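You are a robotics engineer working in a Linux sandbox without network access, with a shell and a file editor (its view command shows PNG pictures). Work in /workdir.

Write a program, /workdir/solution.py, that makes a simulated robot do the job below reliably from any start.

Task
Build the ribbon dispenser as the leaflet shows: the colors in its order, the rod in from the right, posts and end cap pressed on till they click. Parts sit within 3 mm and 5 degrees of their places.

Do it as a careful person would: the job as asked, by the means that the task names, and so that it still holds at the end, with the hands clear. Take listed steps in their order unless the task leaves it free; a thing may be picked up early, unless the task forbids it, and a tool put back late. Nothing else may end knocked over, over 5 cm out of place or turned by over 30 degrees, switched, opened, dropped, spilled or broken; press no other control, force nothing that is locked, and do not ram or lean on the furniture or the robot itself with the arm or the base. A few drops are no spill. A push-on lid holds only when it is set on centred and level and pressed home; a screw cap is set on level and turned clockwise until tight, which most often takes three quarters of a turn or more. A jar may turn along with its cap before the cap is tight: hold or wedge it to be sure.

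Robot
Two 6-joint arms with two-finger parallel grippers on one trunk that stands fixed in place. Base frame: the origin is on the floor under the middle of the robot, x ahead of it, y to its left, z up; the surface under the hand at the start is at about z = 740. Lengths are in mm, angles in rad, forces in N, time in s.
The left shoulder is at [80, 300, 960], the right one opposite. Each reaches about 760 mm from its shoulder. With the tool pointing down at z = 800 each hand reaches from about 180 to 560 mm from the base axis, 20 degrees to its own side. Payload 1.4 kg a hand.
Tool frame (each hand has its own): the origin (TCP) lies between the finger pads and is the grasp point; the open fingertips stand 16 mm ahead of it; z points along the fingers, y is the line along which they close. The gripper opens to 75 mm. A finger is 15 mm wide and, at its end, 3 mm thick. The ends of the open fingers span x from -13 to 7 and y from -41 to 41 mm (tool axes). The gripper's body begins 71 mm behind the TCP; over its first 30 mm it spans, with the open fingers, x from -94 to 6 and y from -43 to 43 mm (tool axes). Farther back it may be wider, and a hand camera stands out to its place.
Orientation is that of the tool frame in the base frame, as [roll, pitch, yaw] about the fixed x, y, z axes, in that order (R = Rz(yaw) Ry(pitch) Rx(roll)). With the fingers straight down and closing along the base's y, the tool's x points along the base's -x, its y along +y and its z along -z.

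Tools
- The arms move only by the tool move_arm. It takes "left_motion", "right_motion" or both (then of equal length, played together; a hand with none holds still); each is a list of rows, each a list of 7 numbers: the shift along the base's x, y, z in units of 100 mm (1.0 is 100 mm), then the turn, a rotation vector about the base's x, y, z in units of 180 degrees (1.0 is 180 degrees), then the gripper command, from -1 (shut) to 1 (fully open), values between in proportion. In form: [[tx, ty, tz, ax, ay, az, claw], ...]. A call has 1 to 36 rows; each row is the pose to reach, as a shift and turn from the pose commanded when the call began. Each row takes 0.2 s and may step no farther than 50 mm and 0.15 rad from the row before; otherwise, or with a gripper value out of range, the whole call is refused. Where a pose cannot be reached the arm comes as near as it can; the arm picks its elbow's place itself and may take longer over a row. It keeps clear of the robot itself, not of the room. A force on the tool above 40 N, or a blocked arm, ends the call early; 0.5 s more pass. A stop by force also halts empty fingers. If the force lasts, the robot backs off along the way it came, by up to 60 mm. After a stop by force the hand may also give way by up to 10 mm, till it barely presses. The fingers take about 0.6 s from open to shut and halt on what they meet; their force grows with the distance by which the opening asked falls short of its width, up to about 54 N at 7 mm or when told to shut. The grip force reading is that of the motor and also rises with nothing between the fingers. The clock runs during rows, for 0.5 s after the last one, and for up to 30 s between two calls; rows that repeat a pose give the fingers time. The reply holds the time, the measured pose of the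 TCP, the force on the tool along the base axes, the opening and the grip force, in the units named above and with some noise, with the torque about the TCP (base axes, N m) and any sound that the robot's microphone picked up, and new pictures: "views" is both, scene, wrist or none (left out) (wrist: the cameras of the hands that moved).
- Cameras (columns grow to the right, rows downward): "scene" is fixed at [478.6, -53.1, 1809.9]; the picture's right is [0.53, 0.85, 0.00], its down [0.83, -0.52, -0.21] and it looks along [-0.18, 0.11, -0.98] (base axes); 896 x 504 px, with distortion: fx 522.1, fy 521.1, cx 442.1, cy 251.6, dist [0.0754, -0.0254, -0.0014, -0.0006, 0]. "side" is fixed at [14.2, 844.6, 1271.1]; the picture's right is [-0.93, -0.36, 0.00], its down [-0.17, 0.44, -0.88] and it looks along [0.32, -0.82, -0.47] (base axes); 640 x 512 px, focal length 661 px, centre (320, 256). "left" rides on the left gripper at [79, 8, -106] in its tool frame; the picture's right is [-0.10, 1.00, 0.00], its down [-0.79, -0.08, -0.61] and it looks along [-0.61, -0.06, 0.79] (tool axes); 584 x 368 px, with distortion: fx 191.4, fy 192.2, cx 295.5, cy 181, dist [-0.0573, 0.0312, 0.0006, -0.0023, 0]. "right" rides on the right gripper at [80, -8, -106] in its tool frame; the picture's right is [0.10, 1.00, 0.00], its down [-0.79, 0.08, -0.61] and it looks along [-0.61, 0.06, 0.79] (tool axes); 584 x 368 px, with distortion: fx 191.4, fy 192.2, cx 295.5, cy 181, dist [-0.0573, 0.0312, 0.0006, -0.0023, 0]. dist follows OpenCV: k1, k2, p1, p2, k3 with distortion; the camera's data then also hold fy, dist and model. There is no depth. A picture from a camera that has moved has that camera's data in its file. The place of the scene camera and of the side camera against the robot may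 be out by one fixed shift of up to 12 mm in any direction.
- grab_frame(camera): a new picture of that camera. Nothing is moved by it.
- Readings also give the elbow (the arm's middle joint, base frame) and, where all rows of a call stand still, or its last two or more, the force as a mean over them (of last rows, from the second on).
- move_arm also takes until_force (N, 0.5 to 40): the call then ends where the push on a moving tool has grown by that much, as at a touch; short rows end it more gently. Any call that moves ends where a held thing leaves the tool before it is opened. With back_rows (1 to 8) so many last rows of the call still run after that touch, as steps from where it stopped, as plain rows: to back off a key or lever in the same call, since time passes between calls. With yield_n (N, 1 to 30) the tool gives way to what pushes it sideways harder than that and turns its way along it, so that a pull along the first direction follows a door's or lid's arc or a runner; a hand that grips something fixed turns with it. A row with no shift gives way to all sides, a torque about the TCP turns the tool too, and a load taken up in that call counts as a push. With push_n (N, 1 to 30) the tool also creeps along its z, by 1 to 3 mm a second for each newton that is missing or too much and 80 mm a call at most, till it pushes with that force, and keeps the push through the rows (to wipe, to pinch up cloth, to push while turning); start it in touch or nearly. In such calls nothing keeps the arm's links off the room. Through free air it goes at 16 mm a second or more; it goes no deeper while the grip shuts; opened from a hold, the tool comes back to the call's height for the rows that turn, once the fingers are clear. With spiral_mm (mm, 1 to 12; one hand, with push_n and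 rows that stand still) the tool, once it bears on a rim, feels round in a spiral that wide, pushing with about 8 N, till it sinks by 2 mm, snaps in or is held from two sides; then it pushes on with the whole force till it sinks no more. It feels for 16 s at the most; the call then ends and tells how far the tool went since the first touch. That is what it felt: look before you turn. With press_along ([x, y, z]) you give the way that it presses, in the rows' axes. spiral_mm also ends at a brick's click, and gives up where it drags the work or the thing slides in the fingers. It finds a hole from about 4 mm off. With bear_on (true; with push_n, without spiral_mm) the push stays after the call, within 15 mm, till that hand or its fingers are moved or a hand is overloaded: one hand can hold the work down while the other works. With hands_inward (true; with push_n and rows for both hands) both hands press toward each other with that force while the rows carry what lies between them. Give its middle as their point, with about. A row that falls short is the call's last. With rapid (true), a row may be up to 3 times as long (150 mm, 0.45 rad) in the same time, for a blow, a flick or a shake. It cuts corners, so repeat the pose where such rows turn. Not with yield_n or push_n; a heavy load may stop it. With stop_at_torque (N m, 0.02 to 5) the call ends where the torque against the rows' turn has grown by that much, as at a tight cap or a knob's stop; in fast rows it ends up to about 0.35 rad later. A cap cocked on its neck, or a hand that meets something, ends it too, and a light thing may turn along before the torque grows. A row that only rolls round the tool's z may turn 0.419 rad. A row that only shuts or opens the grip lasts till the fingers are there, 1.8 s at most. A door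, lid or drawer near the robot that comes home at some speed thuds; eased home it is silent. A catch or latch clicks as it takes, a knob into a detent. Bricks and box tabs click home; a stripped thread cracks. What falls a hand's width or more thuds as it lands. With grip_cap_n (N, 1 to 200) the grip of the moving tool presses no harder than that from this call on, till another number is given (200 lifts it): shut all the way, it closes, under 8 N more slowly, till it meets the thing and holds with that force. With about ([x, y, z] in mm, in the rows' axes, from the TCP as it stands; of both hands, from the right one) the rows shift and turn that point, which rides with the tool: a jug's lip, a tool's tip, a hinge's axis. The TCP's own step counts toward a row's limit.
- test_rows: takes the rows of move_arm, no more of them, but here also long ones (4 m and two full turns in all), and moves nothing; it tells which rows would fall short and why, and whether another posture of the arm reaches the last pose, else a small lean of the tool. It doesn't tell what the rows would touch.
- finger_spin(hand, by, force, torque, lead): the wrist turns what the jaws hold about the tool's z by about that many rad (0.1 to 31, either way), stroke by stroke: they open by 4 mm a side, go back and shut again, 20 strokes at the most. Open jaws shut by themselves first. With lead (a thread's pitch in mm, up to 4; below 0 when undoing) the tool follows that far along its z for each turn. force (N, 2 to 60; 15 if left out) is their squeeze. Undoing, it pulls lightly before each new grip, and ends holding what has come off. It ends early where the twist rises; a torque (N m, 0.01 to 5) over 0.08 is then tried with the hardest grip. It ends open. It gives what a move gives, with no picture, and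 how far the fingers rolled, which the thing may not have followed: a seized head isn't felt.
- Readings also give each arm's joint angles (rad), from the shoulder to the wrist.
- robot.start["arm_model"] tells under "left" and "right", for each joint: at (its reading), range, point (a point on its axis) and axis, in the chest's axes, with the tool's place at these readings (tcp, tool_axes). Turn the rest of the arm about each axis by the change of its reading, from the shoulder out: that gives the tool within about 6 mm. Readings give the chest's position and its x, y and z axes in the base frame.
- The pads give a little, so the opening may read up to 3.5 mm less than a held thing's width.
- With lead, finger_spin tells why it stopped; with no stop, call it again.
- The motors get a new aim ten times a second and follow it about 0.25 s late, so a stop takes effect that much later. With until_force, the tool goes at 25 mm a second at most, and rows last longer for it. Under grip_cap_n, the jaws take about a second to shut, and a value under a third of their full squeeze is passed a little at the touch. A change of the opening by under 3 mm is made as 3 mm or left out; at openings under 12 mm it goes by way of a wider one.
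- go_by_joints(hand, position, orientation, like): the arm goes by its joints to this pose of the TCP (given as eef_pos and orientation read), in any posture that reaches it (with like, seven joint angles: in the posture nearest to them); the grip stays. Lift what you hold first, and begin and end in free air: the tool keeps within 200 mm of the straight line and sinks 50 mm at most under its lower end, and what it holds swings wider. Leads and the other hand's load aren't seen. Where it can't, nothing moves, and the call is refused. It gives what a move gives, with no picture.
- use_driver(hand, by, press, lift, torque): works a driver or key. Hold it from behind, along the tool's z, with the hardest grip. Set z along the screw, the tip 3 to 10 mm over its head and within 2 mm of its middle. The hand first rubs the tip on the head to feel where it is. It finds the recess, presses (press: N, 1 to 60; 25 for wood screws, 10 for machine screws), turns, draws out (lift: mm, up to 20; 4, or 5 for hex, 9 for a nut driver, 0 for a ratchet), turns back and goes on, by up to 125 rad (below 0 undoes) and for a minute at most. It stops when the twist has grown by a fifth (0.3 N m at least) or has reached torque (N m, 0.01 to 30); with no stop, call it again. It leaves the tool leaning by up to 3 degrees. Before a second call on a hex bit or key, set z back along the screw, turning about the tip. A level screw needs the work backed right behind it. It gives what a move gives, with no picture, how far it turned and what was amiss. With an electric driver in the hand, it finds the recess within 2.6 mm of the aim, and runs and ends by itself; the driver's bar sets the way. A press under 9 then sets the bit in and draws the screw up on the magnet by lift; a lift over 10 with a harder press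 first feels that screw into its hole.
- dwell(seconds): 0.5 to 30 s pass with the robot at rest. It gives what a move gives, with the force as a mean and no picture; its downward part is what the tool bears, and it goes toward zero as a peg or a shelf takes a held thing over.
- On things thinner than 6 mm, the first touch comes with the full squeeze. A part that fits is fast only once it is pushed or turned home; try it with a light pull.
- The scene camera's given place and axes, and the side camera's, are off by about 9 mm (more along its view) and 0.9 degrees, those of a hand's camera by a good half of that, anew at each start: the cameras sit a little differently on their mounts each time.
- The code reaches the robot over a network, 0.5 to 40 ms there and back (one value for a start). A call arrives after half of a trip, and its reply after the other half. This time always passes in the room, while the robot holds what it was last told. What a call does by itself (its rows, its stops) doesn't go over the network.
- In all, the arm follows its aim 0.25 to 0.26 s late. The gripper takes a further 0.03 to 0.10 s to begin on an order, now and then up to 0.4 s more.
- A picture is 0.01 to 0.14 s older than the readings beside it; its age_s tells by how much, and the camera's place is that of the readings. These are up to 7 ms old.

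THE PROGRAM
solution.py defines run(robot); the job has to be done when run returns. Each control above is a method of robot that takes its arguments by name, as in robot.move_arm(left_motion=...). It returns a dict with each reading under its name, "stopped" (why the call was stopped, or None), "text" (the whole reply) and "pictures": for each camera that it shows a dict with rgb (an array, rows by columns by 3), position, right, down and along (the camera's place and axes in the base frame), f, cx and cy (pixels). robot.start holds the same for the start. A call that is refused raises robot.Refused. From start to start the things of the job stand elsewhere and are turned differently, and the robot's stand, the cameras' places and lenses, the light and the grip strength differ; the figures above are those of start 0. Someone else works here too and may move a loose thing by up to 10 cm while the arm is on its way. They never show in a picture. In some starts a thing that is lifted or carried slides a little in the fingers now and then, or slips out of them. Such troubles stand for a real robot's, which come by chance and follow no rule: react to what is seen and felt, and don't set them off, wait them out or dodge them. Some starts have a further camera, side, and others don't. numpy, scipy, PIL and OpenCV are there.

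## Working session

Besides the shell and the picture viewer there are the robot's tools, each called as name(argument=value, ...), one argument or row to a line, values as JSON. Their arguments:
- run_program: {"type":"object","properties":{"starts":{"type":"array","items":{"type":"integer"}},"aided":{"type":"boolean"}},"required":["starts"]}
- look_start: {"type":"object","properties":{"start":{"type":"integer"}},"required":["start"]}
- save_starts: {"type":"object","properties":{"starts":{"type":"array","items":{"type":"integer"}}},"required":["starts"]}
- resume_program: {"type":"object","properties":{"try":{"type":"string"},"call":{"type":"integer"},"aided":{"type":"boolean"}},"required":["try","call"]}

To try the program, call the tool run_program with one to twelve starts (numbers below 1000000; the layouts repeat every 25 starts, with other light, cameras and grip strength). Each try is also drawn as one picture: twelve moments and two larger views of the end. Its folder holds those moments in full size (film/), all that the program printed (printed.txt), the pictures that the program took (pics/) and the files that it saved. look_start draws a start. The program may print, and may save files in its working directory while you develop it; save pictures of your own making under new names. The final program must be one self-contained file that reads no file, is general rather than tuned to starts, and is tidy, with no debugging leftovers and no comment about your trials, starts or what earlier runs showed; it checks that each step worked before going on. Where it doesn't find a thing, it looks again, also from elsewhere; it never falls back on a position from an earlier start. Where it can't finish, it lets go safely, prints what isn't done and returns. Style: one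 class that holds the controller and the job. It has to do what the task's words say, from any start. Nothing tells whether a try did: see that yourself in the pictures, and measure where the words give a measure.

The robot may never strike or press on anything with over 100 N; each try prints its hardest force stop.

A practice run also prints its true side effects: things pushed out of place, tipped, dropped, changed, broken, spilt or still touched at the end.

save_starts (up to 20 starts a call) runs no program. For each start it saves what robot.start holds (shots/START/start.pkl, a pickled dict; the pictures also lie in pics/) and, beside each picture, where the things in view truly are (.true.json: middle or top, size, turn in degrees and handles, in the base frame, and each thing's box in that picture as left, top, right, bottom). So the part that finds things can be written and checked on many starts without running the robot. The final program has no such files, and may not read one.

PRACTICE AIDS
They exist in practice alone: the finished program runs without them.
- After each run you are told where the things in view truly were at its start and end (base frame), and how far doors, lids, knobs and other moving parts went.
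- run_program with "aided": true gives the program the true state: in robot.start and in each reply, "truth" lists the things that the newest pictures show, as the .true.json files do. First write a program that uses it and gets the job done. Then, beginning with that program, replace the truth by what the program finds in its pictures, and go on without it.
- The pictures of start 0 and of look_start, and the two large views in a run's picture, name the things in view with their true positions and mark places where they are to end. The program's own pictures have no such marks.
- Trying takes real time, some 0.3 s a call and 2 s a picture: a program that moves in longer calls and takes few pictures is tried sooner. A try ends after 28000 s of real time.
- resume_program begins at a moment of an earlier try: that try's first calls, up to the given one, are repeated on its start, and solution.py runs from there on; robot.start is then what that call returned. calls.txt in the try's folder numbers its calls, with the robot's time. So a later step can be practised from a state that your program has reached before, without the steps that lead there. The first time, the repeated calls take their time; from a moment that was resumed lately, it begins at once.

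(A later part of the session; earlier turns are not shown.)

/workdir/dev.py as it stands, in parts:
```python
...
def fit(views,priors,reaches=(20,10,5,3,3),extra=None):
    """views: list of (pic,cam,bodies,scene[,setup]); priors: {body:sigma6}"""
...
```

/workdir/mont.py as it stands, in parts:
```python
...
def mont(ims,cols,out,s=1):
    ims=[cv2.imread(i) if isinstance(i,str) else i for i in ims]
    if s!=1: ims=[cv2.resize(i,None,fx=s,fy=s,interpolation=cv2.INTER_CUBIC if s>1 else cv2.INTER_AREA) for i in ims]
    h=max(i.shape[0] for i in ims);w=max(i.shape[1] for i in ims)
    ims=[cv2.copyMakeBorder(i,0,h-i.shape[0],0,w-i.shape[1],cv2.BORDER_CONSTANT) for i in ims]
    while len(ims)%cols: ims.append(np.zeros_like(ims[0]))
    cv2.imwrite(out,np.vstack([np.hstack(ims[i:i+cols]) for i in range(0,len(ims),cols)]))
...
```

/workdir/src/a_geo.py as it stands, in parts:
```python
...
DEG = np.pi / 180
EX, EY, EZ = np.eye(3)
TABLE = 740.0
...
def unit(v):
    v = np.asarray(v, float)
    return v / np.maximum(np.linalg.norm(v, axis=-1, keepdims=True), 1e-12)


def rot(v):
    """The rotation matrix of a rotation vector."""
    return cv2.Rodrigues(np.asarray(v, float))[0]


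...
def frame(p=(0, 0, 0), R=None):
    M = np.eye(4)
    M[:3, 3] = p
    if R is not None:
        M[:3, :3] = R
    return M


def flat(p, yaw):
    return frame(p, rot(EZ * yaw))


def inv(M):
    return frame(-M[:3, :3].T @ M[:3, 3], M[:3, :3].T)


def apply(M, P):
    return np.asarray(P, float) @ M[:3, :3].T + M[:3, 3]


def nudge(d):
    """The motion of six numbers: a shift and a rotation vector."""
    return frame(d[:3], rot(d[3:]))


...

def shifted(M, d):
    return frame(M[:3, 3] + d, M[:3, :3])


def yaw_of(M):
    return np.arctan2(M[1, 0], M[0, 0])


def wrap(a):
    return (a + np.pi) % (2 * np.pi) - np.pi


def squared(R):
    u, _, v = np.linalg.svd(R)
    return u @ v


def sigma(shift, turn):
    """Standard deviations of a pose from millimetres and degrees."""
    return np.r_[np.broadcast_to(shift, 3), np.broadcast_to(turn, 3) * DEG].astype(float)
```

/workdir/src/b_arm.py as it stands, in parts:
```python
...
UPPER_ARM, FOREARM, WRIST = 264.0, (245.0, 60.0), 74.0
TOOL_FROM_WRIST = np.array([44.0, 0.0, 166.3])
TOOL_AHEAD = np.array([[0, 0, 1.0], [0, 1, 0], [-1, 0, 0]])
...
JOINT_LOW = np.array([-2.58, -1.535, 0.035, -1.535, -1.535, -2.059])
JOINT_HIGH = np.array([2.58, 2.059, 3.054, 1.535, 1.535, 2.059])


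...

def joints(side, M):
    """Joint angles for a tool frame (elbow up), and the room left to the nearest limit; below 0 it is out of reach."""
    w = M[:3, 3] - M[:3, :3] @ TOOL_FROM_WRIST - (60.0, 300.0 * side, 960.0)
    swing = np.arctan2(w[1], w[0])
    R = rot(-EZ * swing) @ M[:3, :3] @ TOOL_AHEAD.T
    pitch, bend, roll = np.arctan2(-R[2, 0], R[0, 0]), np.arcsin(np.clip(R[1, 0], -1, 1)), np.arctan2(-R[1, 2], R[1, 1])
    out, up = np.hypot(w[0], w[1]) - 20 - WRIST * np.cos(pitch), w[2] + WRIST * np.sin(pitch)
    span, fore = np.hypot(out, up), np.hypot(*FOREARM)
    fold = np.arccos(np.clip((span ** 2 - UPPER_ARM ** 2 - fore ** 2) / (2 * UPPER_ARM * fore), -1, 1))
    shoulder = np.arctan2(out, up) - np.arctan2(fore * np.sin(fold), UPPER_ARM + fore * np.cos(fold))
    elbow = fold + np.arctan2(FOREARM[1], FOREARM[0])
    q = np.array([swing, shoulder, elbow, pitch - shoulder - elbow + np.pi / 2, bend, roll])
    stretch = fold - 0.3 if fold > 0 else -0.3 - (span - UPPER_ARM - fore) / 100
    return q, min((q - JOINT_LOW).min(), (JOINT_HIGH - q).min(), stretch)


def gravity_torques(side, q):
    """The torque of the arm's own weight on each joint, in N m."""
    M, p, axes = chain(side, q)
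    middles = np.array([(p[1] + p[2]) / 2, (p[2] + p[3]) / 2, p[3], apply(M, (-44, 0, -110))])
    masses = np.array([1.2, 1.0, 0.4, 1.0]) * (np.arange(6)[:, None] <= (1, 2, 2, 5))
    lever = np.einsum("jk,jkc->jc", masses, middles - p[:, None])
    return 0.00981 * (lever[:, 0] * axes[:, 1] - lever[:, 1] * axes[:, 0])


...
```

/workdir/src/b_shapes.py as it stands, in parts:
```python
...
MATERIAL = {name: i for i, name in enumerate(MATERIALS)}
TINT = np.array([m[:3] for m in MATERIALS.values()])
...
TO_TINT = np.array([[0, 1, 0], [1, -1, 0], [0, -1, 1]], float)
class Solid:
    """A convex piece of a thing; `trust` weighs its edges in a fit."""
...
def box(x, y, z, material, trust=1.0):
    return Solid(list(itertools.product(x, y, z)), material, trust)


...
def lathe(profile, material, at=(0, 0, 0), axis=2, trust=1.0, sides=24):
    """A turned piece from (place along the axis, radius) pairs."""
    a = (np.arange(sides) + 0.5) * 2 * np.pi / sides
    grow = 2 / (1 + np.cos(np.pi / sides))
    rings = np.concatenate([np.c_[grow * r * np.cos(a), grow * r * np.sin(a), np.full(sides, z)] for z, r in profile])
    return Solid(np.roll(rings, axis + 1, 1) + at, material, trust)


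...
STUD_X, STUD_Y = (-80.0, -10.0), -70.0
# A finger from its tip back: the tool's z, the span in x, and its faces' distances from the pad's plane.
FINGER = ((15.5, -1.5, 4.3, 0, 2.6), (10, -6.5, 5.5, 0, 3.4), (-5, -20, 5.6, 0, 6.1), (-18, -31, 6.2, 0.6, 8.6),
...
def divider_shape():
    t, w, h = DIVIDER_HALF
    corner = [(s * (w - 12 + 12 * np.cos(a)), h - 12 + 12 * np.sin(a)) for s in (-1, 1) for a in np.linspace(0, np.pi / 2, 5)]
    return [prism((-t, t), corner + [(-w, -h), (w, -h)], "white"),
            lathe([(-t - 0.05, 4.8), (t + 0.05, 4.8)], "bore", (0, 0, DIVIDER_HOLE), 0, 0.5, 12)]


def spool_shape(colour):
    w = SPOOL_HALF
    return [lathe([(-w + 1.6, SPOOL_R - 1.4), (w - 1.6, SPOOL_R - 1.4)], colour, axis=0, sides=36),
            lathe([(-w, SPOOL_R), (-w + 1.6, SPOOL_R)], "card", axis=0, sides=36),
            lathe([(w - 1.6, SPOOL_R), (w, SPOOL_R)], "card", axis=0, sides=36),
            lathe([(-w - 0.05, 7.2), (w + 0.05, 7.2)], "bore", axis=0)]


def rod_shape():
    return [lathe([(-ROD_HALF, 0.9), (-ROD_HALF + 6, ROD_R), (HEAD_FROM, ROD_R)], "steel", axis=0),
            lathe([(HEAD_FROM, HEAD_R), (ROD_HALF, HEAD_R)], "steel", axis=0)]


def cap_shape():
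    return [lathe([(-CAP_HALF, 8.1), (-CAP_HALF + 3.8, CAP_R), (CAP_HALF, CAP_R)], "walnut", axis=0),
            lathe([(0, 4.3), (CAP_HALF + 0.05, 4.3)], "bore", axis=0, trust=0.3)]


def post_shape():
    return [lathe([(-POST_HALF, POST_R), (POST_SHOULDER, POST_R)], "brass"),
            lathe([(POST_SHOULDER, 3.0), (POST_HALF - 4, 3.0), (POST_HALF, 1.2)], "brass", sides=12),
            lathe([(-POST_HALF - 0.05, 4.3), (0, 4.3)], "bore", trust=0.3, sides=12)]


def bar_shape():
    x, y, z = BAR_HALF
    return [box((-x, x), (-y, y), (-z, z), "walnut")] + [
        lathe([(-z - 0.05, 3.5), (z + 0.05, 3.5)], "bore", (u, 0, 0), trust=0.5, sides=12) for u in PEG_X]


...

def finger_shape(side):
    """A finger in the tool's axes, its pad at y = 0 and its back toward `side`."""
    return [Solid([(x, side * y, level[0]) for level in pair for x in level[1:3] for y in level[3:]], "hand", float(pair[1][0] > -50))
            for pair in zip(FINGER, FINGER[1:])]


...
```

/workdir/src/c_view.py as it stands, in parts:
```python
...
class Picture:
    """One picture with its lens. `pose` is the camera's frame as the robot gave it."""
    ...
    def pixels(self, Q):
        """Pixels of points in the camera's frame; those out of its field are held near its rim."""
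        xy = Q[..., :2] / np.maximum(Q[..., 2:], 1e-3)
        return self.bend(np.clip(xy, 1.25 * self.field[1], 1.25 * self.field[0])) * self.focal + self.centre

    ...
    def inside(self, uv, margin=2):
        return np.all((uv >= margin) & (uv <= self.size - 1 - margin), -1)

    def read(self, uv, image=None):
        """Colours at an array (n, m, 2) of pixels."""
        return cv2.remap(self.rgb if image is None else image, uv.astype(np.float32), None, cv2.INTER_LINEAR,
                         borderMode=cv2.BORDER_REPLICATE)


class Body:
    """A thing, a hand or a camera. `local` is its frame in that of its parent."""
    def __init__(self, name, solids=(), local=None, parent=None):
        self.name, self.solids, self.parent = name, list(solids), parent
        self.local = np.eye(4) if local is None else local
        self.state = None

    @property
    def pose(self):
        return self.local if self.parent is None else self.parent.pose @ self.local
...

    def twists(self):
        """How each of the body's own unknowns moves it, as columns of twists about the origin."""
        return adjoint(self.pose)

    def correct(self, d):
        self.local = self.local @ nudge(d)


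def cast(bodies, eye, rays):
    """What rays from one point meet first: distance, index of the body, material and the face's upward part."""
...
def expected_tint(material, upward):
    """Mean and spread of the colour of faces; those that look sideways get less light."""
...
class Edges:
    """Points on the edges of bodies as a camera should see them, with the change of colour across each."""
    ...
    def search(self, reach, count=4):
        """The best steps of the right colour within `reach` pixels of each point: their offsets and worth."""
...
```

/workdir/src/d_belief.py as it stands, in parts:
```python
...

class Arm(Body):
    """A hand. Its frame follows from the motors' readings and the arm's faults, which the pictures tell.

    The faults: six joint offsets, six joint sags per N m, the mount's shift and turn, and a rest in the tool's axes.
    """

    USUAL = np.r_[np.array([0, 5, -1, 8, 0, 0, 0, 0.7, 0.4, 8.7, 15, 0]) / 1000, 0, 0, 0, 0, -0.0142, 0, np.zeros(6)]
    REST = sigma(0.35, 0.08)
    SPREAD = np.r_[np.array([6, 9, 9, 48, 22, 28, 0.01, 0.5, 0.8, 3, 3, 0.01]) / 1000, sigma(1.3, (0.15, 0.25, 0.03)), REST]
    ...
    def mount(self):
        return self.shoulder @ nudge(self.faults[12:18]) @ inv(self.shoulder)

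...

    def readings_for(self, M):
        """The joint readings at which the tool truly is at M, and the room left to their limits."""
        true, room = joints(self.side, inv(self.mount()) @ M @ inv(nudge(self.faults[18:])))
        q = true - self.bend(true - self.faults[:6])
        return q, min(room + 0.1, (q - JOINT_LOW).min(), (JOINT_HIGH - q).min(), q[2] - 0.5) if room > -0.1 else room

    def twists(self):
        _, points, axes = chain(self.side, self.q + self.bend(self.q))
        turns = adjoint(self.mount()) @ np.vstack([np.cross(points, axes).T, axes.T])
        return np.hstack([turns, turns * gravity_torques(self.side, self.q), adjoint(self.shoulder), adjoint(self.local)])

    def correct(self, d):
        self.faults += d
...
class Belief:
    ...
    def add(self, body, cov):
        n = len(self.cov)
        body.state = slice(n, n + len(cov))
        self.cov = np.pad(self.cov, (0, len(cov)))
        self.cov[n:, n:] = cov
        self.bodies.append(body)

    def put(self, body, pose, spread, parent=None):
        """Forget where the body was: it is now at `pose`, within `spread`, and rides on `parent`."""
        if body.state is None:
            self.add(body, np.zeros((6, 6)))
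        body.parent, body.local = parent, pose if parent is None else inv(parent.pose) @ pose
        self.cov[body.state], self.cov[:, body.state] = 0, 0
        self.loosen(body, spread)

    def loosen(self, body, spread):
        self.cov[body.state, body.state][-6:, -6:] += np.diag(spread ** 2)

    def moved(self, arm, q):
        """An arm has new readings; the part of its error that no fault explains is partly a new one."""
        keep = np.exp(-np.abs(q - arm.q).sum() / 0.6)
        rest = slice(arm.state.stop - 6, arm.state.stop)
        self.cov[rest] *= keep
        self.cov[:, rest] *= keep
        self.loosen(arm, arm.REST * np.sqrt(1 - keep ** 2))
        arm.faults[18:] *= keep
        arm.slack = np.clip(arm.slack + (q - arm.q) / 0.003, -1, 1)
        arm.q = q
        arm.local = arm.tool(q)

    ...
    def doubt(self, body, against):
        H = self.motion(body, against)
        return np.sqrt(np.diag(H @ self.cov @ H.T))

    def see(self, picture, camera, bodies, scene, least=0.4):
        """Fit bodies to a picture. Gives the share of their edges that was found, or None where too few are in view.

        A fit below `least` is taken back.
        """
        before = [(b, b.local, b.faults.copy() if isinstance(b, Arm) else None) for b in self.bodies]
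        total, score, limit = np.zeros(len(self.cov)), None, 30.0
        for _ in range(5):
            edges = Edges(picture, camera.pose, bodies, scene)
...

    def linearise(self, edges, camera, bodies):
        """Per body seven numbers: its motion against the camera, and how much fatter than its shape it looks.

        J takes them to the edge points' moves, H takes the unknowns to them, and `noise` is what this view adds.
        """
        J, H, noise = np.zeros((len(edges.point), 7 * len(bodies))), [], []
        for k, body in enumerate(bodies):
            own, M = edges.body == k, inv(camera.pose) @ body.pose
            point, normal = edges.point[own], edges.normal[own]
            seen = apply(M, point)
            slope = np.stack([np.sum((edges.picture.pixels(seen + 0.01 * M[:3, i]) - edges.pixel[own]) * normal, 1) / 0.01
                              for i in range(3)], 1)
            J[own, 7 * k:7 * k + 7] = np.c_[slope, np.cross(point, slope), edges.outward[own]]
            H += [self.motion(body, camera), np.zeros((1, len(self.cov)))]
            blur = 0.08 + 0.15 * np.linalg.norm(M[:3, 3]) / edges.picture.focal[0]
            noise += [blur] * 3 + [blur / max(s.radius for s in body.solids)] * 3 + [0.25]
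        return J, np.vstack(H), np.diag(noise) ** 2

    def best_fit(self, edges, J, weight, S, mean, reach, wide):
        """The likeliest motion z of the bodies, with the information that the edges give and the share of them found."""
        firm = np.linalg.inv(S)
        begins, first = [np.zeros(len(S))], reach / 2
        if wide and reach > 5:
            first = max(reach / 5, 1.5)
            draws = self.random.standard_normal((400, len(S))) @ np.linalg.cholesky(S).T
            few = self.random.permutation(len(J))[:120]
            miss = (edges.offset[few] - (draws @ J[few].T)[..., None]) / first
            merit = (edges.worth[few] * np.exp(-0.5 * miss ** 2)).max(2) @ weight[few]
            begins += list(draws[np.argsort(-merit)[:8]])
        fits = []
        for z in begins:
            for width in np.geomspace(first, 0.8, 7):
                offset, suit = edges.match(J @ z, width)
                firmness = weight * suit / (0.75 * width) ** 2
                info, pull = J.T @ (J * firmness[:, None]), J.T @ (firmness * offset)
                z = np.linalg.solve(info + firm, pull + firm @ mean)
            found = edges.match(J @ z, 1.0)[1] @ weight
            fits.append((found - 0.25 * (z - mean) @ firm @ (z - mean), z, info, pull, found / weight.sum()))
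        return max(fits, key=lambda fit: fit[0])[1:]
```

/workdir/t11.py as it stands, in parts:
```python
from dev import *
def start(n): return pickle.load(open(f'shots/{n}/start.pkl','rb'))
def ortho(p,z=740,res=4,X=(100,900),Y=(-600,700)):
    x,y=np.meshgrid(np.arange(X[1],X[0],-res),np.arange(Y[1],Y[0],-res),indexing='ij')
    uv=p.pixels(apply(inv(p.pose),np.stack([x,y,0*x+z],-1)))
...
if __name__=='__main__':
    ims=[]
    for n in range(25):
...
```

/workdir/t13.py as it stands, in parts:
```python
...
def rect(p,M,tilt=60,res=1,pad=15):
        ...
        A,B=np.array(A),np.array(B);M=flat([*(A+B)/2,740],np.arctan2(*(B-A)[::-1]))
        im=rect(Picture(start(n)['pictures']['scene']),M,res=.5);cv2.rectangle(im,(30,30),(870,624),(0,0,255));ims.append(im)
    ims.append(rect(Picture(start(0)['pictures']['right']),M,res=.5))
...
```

View /workdir/tmp/a.png

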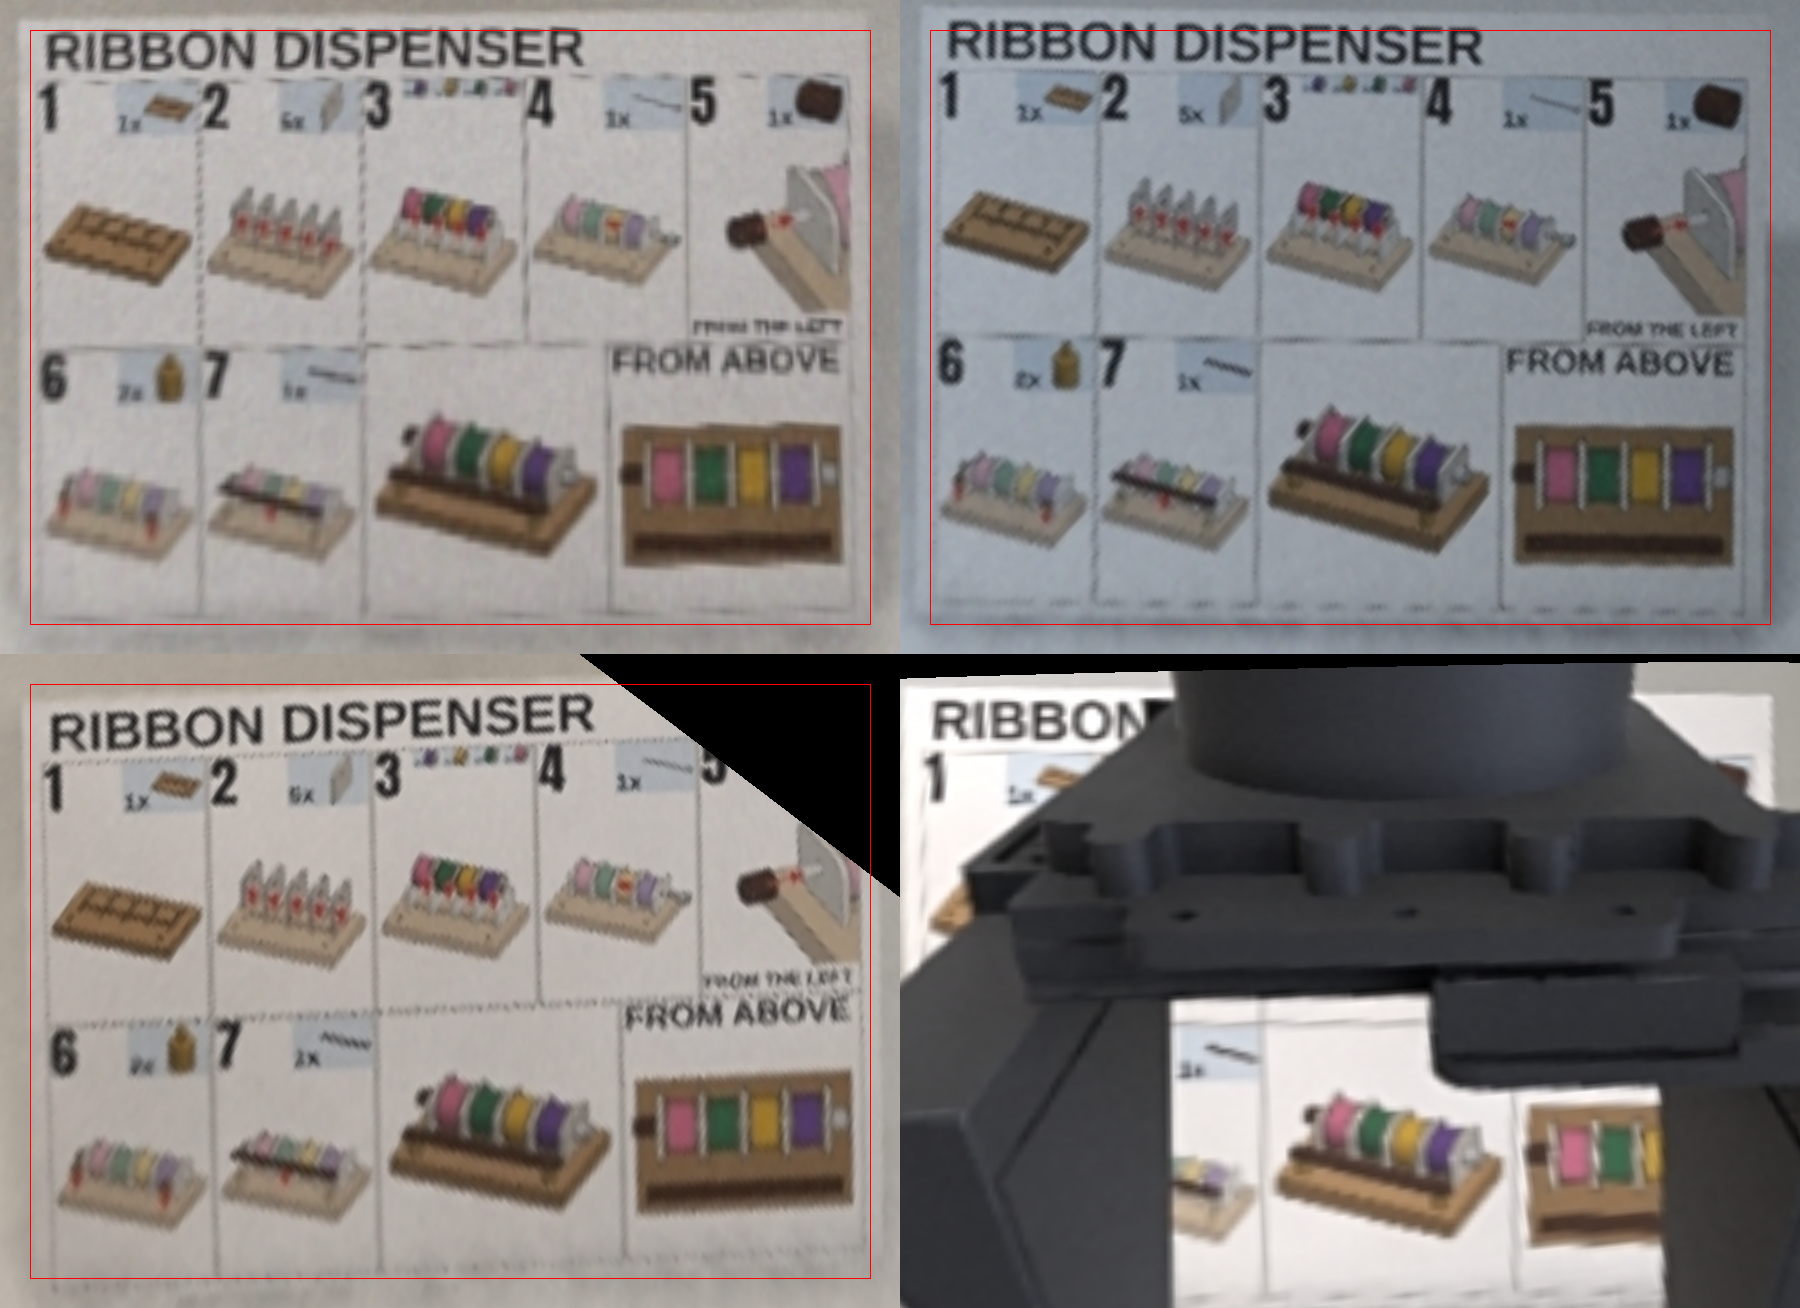

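```bash
cd /workdir && cp -r src src_old
python3 - <<'E'
s=open('src/a_geo.py').read()
s=s.replace('''def shifted(M, d):
    return frame(M[:3, 3] + d, M[:3, :3])
''','''def shifted(M, d):
    """One frame or an array of them, shifted by d."""
    M = M.copy()
    M[..., :3, 3] += d
    return M


def turn_onto(a, b):
    """The least rotation that takes direction a to direction b."""
    return rot(unit(np.cross(a, b)) * np.arctan2(np.linalg.norm(np.cross(a, b)), np.dot(a, b)))


def grid(*axes):
    """All combinations of the values along some axes, one to a row."""
    return np.array(list(itertools.product(*axes)), float)


def spaced(first, last, pitch):
    return np.linspace(first, last, int(np.ceil(abs(last - first) / pitch)) + 1)
''')
open('src/a_geo.py','w').write(s)

s=open('src/b_arm.py').read()
a=s.index('def joints(');b=s.index('def gravity_torques')
s=s[:a]+'''def joints(side, M):
    """Joint angles (elbow up) for one tool frame or an array of them, and how far the elbow is from being stretched."""
    w = M[..., :3, 3] - M[..., :3, :3] @ TOOL_FROM_WRIST - (60.0, 300.0 * side, 960.0)
    swing = np.arctan2(w[..., 1], w[..., 0])
    c, s = np.cos(swing)[..., None], np.sin(swing)[..., None]
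    x, y, z = np.moveaxis(M[..., :3, :3] @ TOOL_AHEAD.T, -2, 0)
    ahead, across = c * x + s * y, c * y - s * x
    pitch = np.arctan2(-z[..., 0], ahead[..., 0])
    bend, roll = np.arcsin(np.clip(across[..., 0], -1, 1)), np.arctan2(-across[..., 2], across[..., 1])
    out, up = np.hypot(w[..., 0], w[..., 1]) - 20 - WRIST * np.cos(pitch), w[..., 2] + WRIST * np.sin(pitch)
    span, fore = np.hypot(out, up), np.hypot(*FOREARM)
    fold = np.arccos(np.clip((span ** 2 - UPPER_ARM ** 2 - fore ** 2) / (2 * UPPER_ARM * fore), -1, 1))
    shoulder = np.arctan2(out, up) - np.arctan2(fore * np.sin(fold), UPPER_ARM + fore * np.cos(fold))
    elbow = fold + np.arctan2(FOREARM[1], FOREARM[0])
    return np.stack([swing, shoulder, elbow, pitch - shoulder - elbow + np.pi / 2, bend, roll], -1), fold


'''+s[b:]
s=s.replace("JOINT_HIGH = np.array([2.58, 2.059, 3.054, 1.535, 1.535, 2.059])","JOINT_HIGH = np.array([2.58, 2.059, 3.054, 1.535, 1.535, 2.059])\nJOINT_STIFFNESS = np.array([80.0, 80.0, 80.0, 10.0, 10.0, 10.0])")
open('src/b_arm.py','w').write(s)

s=open('src/b_shapes.py').read()
s=s.replace('''def finger_shape(side):''','''def on_sheet(u, v):
    """The point of the leaning leaflet that lies u to the right of its middle and v up from its foot."""
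    return np.stack(np.broadcast_arrays(u, v * np.cos(SHEET_LEAN), v * np.sin(SHEET_LEAN)), -1)


def leaflet_shape():
    marks = np.linspace(-3, SHEET_HEIGHT + 10, 13)
    return [Solid([on_sheet(u, v) + (0, y, 0) for u, v, y in grid((-SHEET_HALF - 5, SHEET_HALF + 5), band, (0, 5))], "unknown", 0.0)
            for band in zip(marks, marks[1:])]


def trunk_shape():
    return [box((-100, 166), (-440, 440), (780, 860), "unknown", 0.0)] + [
        lathe([(860, 55.0), (1020, 55.0)], "unknown", (60, y, 0), trust=0.0, sides=12) for y in (-300, 300)]


def finger_shape(side):''')
s=s.replace('''# A finger from its tip back''','''# The leaflet: its printed areas (left, right, bottom, top, darkness), and each bay's spool in its two largest drawings.
SHEET_HALF, SHEET_HEIGHT, SHEET_LEAN = 210.0, 297.0, 60 * DEG
SHEET_PRINT = ((-200, 66, 276, 294, 0.4), (-198, -135, 172, 205, 0.6), (-112, -52, 168, 212, 0.25), (-35, 30, 170, 212, 0.35),
               (48, 108, 172, 210, 0.25), (142, 198, 162, 222, 0.35), (-197, -133, 35, 75, 0.25), (-114, -50, 35, 75, 0.35),
               (-32, 68, 42, 98, 0.75), (87, 195, 29, 99, 0.8))
SHEET_SPOOLS = (((108, 74), (-6.5, 90.5)), ((130, 74), (11.5, 85.5)), ((151, 74), (28.5, 80.5)), ((172.5, 74), (45.5, 76)))
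RIBBONS = ("green", "pink", "purple", "yellow")
# A finger from its tip back''')
open('src/b_shapes.py','w').write(s)

s=open('src/c_view.py').read()
s=s.replace('''        self.state = None

    @property
    def pose''','''        self.state, self.lost = None, False

    @property
    def pose''')
open('src/c_view.py','w').write(s)
E
cat > src/c_wfind.py <<'E'


# ---------------------------------------------------------------- finding things by their colour

def tints(picture, eye, scene):
    """A picture's log colours against those of the table in it."""
    logs = np.log(cv2.GaussianBlur(picture.rgb, (0, 0), 0.7) + 6) @ TO_TINT.T.astype(np.float32)
    uv = grid(*(np.arange(4, n - 4, 9) for n in picture.size)).astype(int)
    rays = picture.rays(uv) @ eye[:3, :3].T
    depth, owner, _, _ = cast(scene, eye[:3, 3], rays)
    x, y, _ = (eye[:3, 3] + rays * np.minimum(depth, 1e4)[:, None]).T
    bare = (owner < 0) & (x > 250) & (x < 800) & (np.abs(y) < 560)
    sample = logs[uv[:, 1], uv[:, 0]][bare if bare.sum() > 20 else slice(None)][:1500]
    kin = np.exp(-0.5 * np.sum(((sample[:, None] - sample) / (0.25, 0.035, 0.035)) ** 2, 2))
    kin = kin[np.argmax(kin.sum(1) * np.exp(sample[:, 0]))]
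    return logs - kin @ sample / kin.sum()


def unlikeness(tint, material, upward=0.7):
    """The squared distance of colours from that of a material, in spreads that allow for shade and cast."""
    mean, spread = expected_tint(np.atleast_1d(material), np.atleast_1d(upward))
    return np.sum(((tint - mean) / np.hypot(spread, (0.3, 0.035, 0.04))) ** 2, -1)


def patches(picture, eye, material, scene):
    """Patches of a material's colour that the scene does not account for: each one's rays and the height under it."""
    tint = tints(picture, eye, scene)
    misfit = unlikeness(tint, material)
    v, u = np.nonzero(misfit < 7)
    rays = picture.rays(np.c_[u, v]) @ eye[:3, :3].T
    depth, _, behind, upward = cast(scene, eye[:3, 3], rays)
    x, y, z = (eye[:3, 3] + rays * np.minimum(depth, 1e4)[:, None]).T
    new = (misfit[v, u] < unlikeness(tint[v, u], behind, upward) - 2) & (behind != MATERIAL["hand"])
    new &= (x > 150) & (x < 950) & (np.abs(y) < 780)
    mask = np.zeros(misfit.shape, np.uint8)
    mask[v[new], u[new]] = 1
    mask = cv2.morphologyEx(mask, cv2.MORPH_OPEN, np.ones((2, 2)))
    count, labels = cv2.connectedComponents(cv2.dilate(mask, np.ones((3, 3))))
    label = (labels * mask)[v, u]
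    return [(rays[label == k], np.percentile(z[label == k], 30)) for k in np.flatnonzero(np.bincount(label, minlength=count) > 9) if k]


def guesses(picture, eye, part, scene):
    """Frames in which a part would fill the patches of its colour, the likeliest first."""
    outline = np.concatenate([s.points for s in part.solids if s.material == part.solids[0].material])
    start, found = eye[:3, 3], []
    for rays, floor in patches(picture, eye, part.solids[0].material, scene):
        for stance in part.stances:
            level = floor + np.mean(apply(stance, outline)[:, 2])
            spots = (start + rays * (level - start[2]) / rays[:, 2:])[:, :2]
            middle, _, angle = cv2.minAreaRect(spots.astype(np.float32))
            for yaw in angle * DEG + part.bearings(stance):
                M = flat((*middle, floor), yaw)
                sight = apply(M @ stance, outline) - start
                shape = (start + sight * (level - start[2]) / sight[:, 2:])[:, :2] @ M[:2, :2]
                size = np.ptp(shape, axis=0)
                low, high = np.percentile(spots @ M[:2, :2], (0.3, 99.7), 0) - (shape.min(0), shape.max(0))
                if np.all((high - low > -0.65 * size) & (high - low < 1.2 * size + 10)):
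                    ways = [(a, b) if abs(b - a) > 10 + 0.05 * s else ((a + b) / 2,) for a, b, s in zip(low, high, size)]
                    found += [(np.sum(np.abs(high - low) / (size + 10)), M @ frame((*d, 0)) @ stance) for d in grid(*ways)]
    return [M for _, M in sorted(found, key=lambda guess: guess[0])]


def ribbon_order(picture, eye, scene, places):
    """The ribbon colour at each of four sets of points, or None where the picture leaves a doubt."""
    uv = picture.pixels(apply(inv(eye), places))
    tint = picture.read(uv, tints(picture, eye, scene))[..., 1:]
    hues = TINT[[MATERIAL[colour] for colour in RIBBONS], 1:]
    strength = np.minimum(np.linalg.norm(tint, axis=-1) / 0.3, 1) * picture.inside(uv)
    votes = np.mean(strength[..., None] * np.exp(8 * (unit(tint) @ unit(hues).T - 1)), 1)
    ranked = sorted((votes[range(4), order].sum(), order) for order in itertools.permutations(range(4)))
    return [RIBBONS[k] for k in ranked[-1][1]] if ranked[-1][0] - ranked[-2][0] > 0.25 else None


def find_leaflet(picture, eye):
    """The frame in which the leaflet's print matches a picture best, and how well (0 to 1)."""
    dark, best, score = -np.log(picture.rgb.mean(2) + 20), np.array([650.0, 30.0, -np.pi / 2]), 0.0
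    for pitch, steps in ((16.0, (15, 22, 6)), (10.0, (3, 3, 3)), (6.0, (3, 3, 3))):
        u, v = grid(spaced(-200, 200, pitch * 1.3), spaced(15, 290, pitch * 1.3)).T
        ink = sum(shade * np.clip(0.5 + np.minimum(u - a, b - u) / pitch, 0, 1) * np.clip(0.5 + np.minimum(v - c, d - v) / pitch, 0, 1)
                  for a, b, c, d, shade in SHEET_PRINT)
        step = np.array([pitch, pitch, pitch / 160]) * (pitch / 16)
        trials = best + grid(*(np.arange(-n, n + 1) for n in steps)) * step
        turned = np.exp(1j * trials[:, 2:]) * (on_sheet(u, v)[:, :2] @ (1, 1j)) + trials[:, :2] @ [[1], [1j]]
        points = np.stack(np.broadcast_arrays(turned.real, turned.imag, TABLE + on_sheet(u, v)[:, 2]), -1)
        uv = picture.pixels(apply(inv(eye), points).astype(np.float32))
        blur = 0.4 * pitch * picture.focal[0] / np.linalg.norm(eye[:3, 3] - (*best[:2], TABLE))
        seen, shade = picture.inside(uv), picture.read(uv, cv2.GaussianBlur(dark, (0, 0), blur))
        count = seen.sum(1, keepdims=True) + 1
        a, b = (seen * (w - np.sum(w * seen, 1, keepdims=True) / count) for w in (ink, shade))
        match = np.sum(a * b, 1) / np.sqrt((np.sum(a * a, 1) + 0.5) * (np.sum(b * b, 1) + 0.5)) * seen.mean(1) ** 0.2
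        best, score = trials[match.argmax()], match.max()
    return flat((*best[:2], TABLE), best[2]), score
E
cat > src/c_wparts.py <<'E'


# ---------------------------------------------------------------- the parts

def turned(axis, degrees):
    return frame(R=rot(axis * degrees * DEG))


def grips(point, across, width, depths, angles=range(0, 360, 10), demerit=0.0):
    """Ways to hold a part between pads that close along `across`: the tool's frame, the width held and a demerit.

    `point` lies that deep between the fingers, which come from above and turn about `across` by the angles.
    """
    down = frame(point, np.c_[np.cross(across, -EZ), across, -EZ])
    return [(down @ turned(EY, angle) @ frame((0, 0, -depth)), width, demerit + 0.25 * k)
            for k, depth in enumerate(depths) for angle in angles]


class Part(Body):
    """A loose thing: how it can lie, which turns leave it looking the same, and how it can be held."""

    def __init__(self, name, solids, stances, axis=None, flips=(), holds=()):
        super().__init__(name, solids)
        self.axis, self.lost, self.sure = axis, True, False
        self.points = np.concatenate([s.points for s in solids])
        self.stances = [shifted(M, -EZ * apply(M, self.points)[:, 2].min()) for M in stances]
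        self.flips = [np.eye(4)] + [turned(flip, 180) for flip in flips]
        spins = [np.eye(4)] if axis is None else [turned(axis, angle) for angle in range(0, 360, 15)]
        self.turns = np.array([flip @ spin for flip in self.flips for spin in spins])
        self.grips, self.widths, self.demerits = (np.array([hold[k] for hold in holds]) for k in range(3))

    def bearings(self, stance):
        """The turns about the vertical that make a difference to a stance."""
        up = stance[2, :3]
        if self.axis is not None and abs(up @ self.axis) > 0.99:
            return np.zeros(1)
        return np.arange(0, 180 if any(up @ flip[:3, :3] @ up > 0.99 for flip in self.flips[1:]) else 360, 30) * DEG

    def nearest(self, goal, M):
        """Of the frames in which the part looks as in `goal`, the one that is nearest to M."""
        options = [goal @ flip for flip in self.flips]
        if self.axis is not None:
            options = [frame(G[:3, 3], turn_onto(M[:3, :3] @ self.axis, G[:3, :3] @ self.axis) @ M[:3, :3]) for G in options]
        return max(options, key=lambda G: np.sum(G[:3, :3] * M[:3, :3]))

    def play(self, shift, turn):
        """Standard deviations of the frame, from those along and about the room's axes; a round part has no roll."""
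        axes = np.kron(np.eye(2), self.pose[:3, :3].T)
        if self.axis is not None:
            axes[3:] -= np.outer(self.axis, self.axis @ axes[3:])
        return axes * sigma(shift, turn)


UPRIGHT, SLANTS = np.eye(4), range(-60, 61, 10)


def divider():
    return Part("divider", divider_shape(), [UPRIGHT, turned(EY, 90)], None, [EZ],
                grips((0, 0, 11), EX, 6, [10], SLANTS) + grips((0, 0, 6), EY, 70, [11, 13.5, 15], demerit=2))


def spool(colour):
    return Part(colour + " spool", spool_shape(colour), [UPRIGHT, turned(EY, 90)], EX, [EZ],
                grips((0, 0, 21), EX, 30, [10.5], SLANTS) + grips((0, 0, 0), EY, 56, [7, 11], demerit=2))


def rod():
    return Part("rod", rod_shape(), [turned(EY, -2.4)], EX, (),
                grips((99, 0, 0), EY, 22, [9, 11], SLANTS) + grips((50, 0, 0), EY, 6, [10, 12], SLANTS, 1))


def cap():
    return Part("end cap", cap_shape(), [UPRIGHT, turned(EY, 90), turned(EY, -90)], EX, (), grips((0, 0, 0), EY, 22, [8, 10, 12]))


def post():
    return Part("post", post_shape(), [UPRIGHT, turned(EY, 90)], EZ, (), grips((0, 0, -5), EY, 16, [8, 10, 12]))


def bar():
    return Part("bar", bar_shape(), [UPRIGHT, turned(EX, 90)], None, [EX, EY, EZ], grips((0, 0, 0), EY, 18, [8, 11, 13], SLANTS))
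E
python3 - <<'E'
s=open('/workdir/src/d_belief.py').read()
a=s.index('    def readings_for');b=s.index('    def twists(self):\n        _, points')
s=s[:a]+'''    def readings_for(self, M):
        """The joint readings at which the tool truly is at M, or as near to it as the limits allow."""
        true, _ = joints(self.side, inv(self.mount()) @ M @ inv(nudge(self.faults[18:])))
        return np.clip(true - self.bend(true - self.faults[:6]), JOINT_LOW + (0, 0, 0.4, 0, 0, 0), JOINT_HIGH)

    def room(self, frames):
        """For an array of tool frames: the angle left to the nearest limit. Below 0 a frame is out of reach."""
        true, fold = joints(self.side, inv(self.mount()) @ frames)
        q = true - self.faults[:6]
        return np.minimum(np.minimum(q - JOINT_LOW, JOINT_HIGH - q).min(-1), (fold - 0.35) / 2)

'''+s[b:]
s=s.replace('''    def loosen(self, body, spread):
        self.cov[body.state, body.state][-6:, -6:] += np.diag(spread ** 2)
''','''    def loosen(self, body, spread):
        """Add to the doubt about a body's frame: six standard deviations, or a matrix whose columns are such motions."""
        spread = np.diag(spread) if spread.ndim == 1 else spread
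        self.cov[body.state, body.state][-6:, -6:] += spread @ spread.T

    def copy(self):
        return self.cov.copy(), [(b, b.parent, b.local, b.faults.copy() if isinstance(b, Arm) else None) for b in self.bodies]

    def restore(self, copy):
        self.cov = copy[0].copy()
        for body, body.parent, body.local, faults in copy[1]:
            if faults is not None:
                body.faults = faults.copy()
''')
s=s.replace('''    def put(self, body, pose, spread, parent=None):
        """Forget where the body was: it is now at `pose`, within `spread`, and rides on `parent`."""
        if body.state is None:
            self.add(body, np.zeros((6, 6)))
''','''    def put(self, body, pose, parent=None):
        """Forget where the body was: it is now just at `pose`, and rides on `parent`."""
        if body.state is None:
            self.add(body, np.zeros((6, 6)))
''').replace('''        self.cov[body.state], self.cov[:, body.state] = 0, 0
        self.loosen(body, spread)
''','''        self.cov[body.state], self.cov[:, body.state] = 0, 0
''')
a=s.index('    def see(');b=s.index('    def linearise')
s=s[:a]+'''    def see(self, picture, camera, bodies, scene, least=0.5, limit=30.0):
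        """Fit bodies to a picture, within `limit` pixels. Gives the share of their edges that was found, and how many show.

        A fit with a share below `least` is taken back.
        """
        before, total = None, np.zeros(len(self.cov))
        for _ in range(5):
            edges = Edges(picture, camera.pose, bodies, scene)
            weight = edges.trust * np.minimum(edges.contrast / 4, 1)
            if weight.sum() < FEW_EDGES:
                share = 0.0
                break
            before = before or self.copy()
            J, H, noise = self.linearise(edges, camera, bodies)
            S, mean = H @ self.cov @ H.T + noise, -H @ total
            reach = min(2 + 2.5 * np.sqrt(np.percentile(np.sum(J @ S * J, 1), 80)), limit)
            edges.search(reach)
            z, info, pull, share = self.best_fit(edges, J, weight, S, mean, reach)
            gain = self.cov @ H.T @ np.linalg.inv(np.eye(len(S)) + info @ S)
            step = gain @ (pull - info @ mean) - total
            total += step
            for body in self.bodies:
                body.correct(step[body.state])
            shift = np.sqrt(np.mean((J @ z) ** 2))
            if shift < 0.7 and reach < 8:
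                break
            limit = min(3 + shift / 3, 7.0, limit)
        if share >= least:
            self.cov -= gain @ info @ (H @ self.cov)
            self.cov = (self.cov + self.cov.T) / 2
        elif before:
            self.restore(before)
        return share, weight.sum()

    def confirm(self, picture, camera, part, scene, slack):
        """As `see`, for a part that may have shifted by `slack` since it was last seen."""
        before = self.copy()
        near = self.see(picture, camera, [part], scene)
        if near[0] > 0.8 or near[1] < FEW_EDGES:
            return near
        after = self.copy()
        self.restore(before)
        self.loosen(part, slack)
        far = self.see(picture, camera, [part], scene)
        if far[0] > max(near[0] + 0.12, 0.5):
            return far
        self.restore(after)
        return near

    def find(self, picture, camera, part, scene):
        """Search a picture for a part, with all that rides on it. Gives whether it was found."""
        group = [part] + [body for body in scene if body.parent is part]
        others = [body for body in scene if body not in group]
        firm = part.stances[0] is part.stances[-1] and part.axis is None
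        before, fits = self.copy(), [(0.0, None)]
        for M in guesses(picture, camera.pose, part, others)[:40]:
            self.put(part, M)
            self.loosen(part, part.play((6, 6, 0.1), (0.03, 0.03, 4)) if firm else part.play((4, 4, 1.5), (3, 3, 12)))
            share, count = self.see(picture, camera, group, others + group, limit=8.0 if firm else 4.5)
            fits.append((max(share - 0.5, 0) * np.sqrt(count), inv(camera.pose) @ part.pose))
            self.restore(before)
        merit, seen = max(fits, key=lambda fit: fit[0])
        if merit > 0:
            M = camera.pose @ seen
            self.put(part, flat((*M[:2, 3], TABLE), yaw_of(M)) if firm else M)
            self.loosen(part, part.play((40, 40, 0.1), (0.03, 0.03, 5)) if firm else part.play((25, 25, 3), (4, 4, 12)))
            if self.see(picture, camera, group, others + group, limit=5.0)[0] >= 0.5:
                return True
            self.restore(before)
        return False

'''+s[b:]
s=s.replace("def best_fit(self, edges, J, weight, S, mean, reach, wide):","def best_fit(self, edges, J, weight, S, mean, reach):").replace("if wide and reach > 5:","if reach > 7:")
s=s.replace("class Arm(Body):","FEW_EDGES = 5\n\n\nclass Arm(Body):")
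open('/workdir/src/d_belief.py','w').write(s)
E
cat > t14.py <<'E'
from t11 import *
from t13 import rect
ims=[]
for n in range(0,40):
    s=start(n);p=Picture(s['pictures']['scene']);t=time.time()
    M,sc=find_leaflet(p,p.pose);t=time.time()-t
    pl=np.array([[on_sheet(u+du,v+dv) for u,v in bay for du in(-3,0,3) for dv in(-5,0,5)] for bay in SHEET_SPOOLS])
    o=ribbon_order(p,p.pose,[Body('t',trunk_shape()),Body('l',leaflet_shape(),M)],apply(M,pl))
    print(n,M[:2,3],round(yaw_of(M)/DEG),round(sc,2),o,round(t,1))
    im=rect(p,M,res=2)
    for bay in SHEET_SPOOLS:
        for u,v in bay: cv2.circle(im,(int((u+225)/2),int((312-v)/2)),1,(255,255,255),-1)
    cv2.putText(im,str(n),(3,16),0,.6,(0,255,255),2);ims.append(im)
mont(ims,8,'tmp/a.png')
E
rm -f tmp/a.png; python3 t14.py
```

```text
0 [544.25  18.  ] -91 0.77 ['pink', 'green', 'yellow', 'purple'] 1.2
1 [755.75  94.  ] -89 0.76 ['pink', 'green', 'yellow', 'purple'] 0.7
2 [640.25 -84.25] -86 0.75 ['pink', 'green', 'yellow', 'purple'] 1.0
3 [518.    43.75] -79 0.75 ['pink', 'green', 'yellow', 'purple'] 0.8
4 [707.75  58.  ] -71 0.77 ['pink', 'green', 'yellow', 'purple'] 0.9
5 [675.75   7.75] -98 0.76 ['pink', 'green', 'yellow', 'purple'] 0.8
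6 [650.  82.] -98 0.77 ['pink', 'green', 'yellow', 'purple'] 0.8
7 [592.25  68.25] -86 0.74 ['pink', 'green', 'yellow', 'purple'] 0.8
8 [631.75 116.25] -83 0.75 ['pink', 'green', 'yellow', 'purple'] 0.8
9 [650.  14.] -89 0.76 ['pink', 'green', 'yellow', 'purple'] 0.9
10 [698.   111.75] -79 0.71 ['pink', 'green', 'yellow', 'purple'] 0.7
11 [738.5 -78. ] -100 0.72 ['pink', 'green', 'yellow', 'purple'] 1.1
12 [594.5 137.5] -71 0.77 ['pink', 'green', 'yellow', 'purple'] 0.8
13 [ 642.5 -114. ] -87 0.74 ['pink', 'green', 'yellow', 'purple'] 1.0
14 [563.75  74.  ] -89 0.73 ['pink', 'green', 'yellow', 'purple'] 0.8
15 [691.75 132.25] -79 0.73 ['pink', 'green', 'yellow', 'purple'] 1.0
16 [ 556.25 -111.75] -89 0.75 ['pink', 'green', 'yellow', 'purple'] 0.7
17 [726.  -2.] -90 0.78 ['pink', 'green', 'yellow', 'purple'] 0.8
18 [702.    11.75] -99 0.75 ['pink', 'green', 'yellow', 'purple'] 0.7
19 [772.25  35.75] -82 0.57 None 0.7
20 [658.5 218. ] -97 0.76 ['pink', 'green', 'yellow', 'purple'] 1.0
21 [522.   -63.75] -86 0.76 ['pink', 'green', 'yellow', 'purple'] 0.7
22 [691.75 -51.75] -85 0.78 ['pink', 'green', 'yellow', 'purple'] 0.9
23 [590.5 106. ] -94 0.71 ['pink', 'green', 'yellow', 'purple'] 0.7
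24 [750.5  -40.25] -102 0.75 ['pink', 'green', 'yellow', 'purple'] 0.7
25 [522.  14.] -92 0.69 ['pink', 'green', 'yellow', 'purple'] 0.8
26 [764.25 112.25] -89 0.63 ['pink', 'green', 'yellow', 'purple'] 0.7
27 [660.25 -84.25] -86 0.74 ['pink', 'green', 'yellow', 'purple'] 0.9
28 [531.75  26.  ] -80 0.73 ['pink', 'green', 'yellow', 'purple'] 0.7
29 [682.   85.5] -71 0.75 ['pink', 'green', 'yellow', 'purple'] 0.7
30 [698.    -8.25] -98 0.74 ['pink', 'green', 'yellow', 'purple'] 0.7
31 [630.   103.75] -98 0.68 ['pink', 'green', 'yellow', 'purple'] 0.7
32 [615.75  80.25] -85 0.73 ['pink', 'green', 'yellow', 'purple'] 0.9
33 [631.75 132.25] -83 0.57 ['pink', 'green', 'yellow', 'purple'] 0.6
34 [640.25  30.  ] -90 0.62 ['pink', 'green', 'yellow', 'purple'] 0.7
35 [674.5  107.75] -79 0.76 ['pink', 'green', 'yellow', 'purple'] 0.8
36 [743.75 -78.  ] -102 0.76 ['pink', 'green', 'yellow', 'purple'] 0.7
37 [608.25 101.5 ] -72 0.73 ['pink', 'green', 'yellow', 'purple'] 0.8
38 [646.   -80.25] -87 0.76 ['pink', 'green', 'yellow', 'purple'] 0.7
39 [533.5  -68.25] -111 0.46 None 0.7
```

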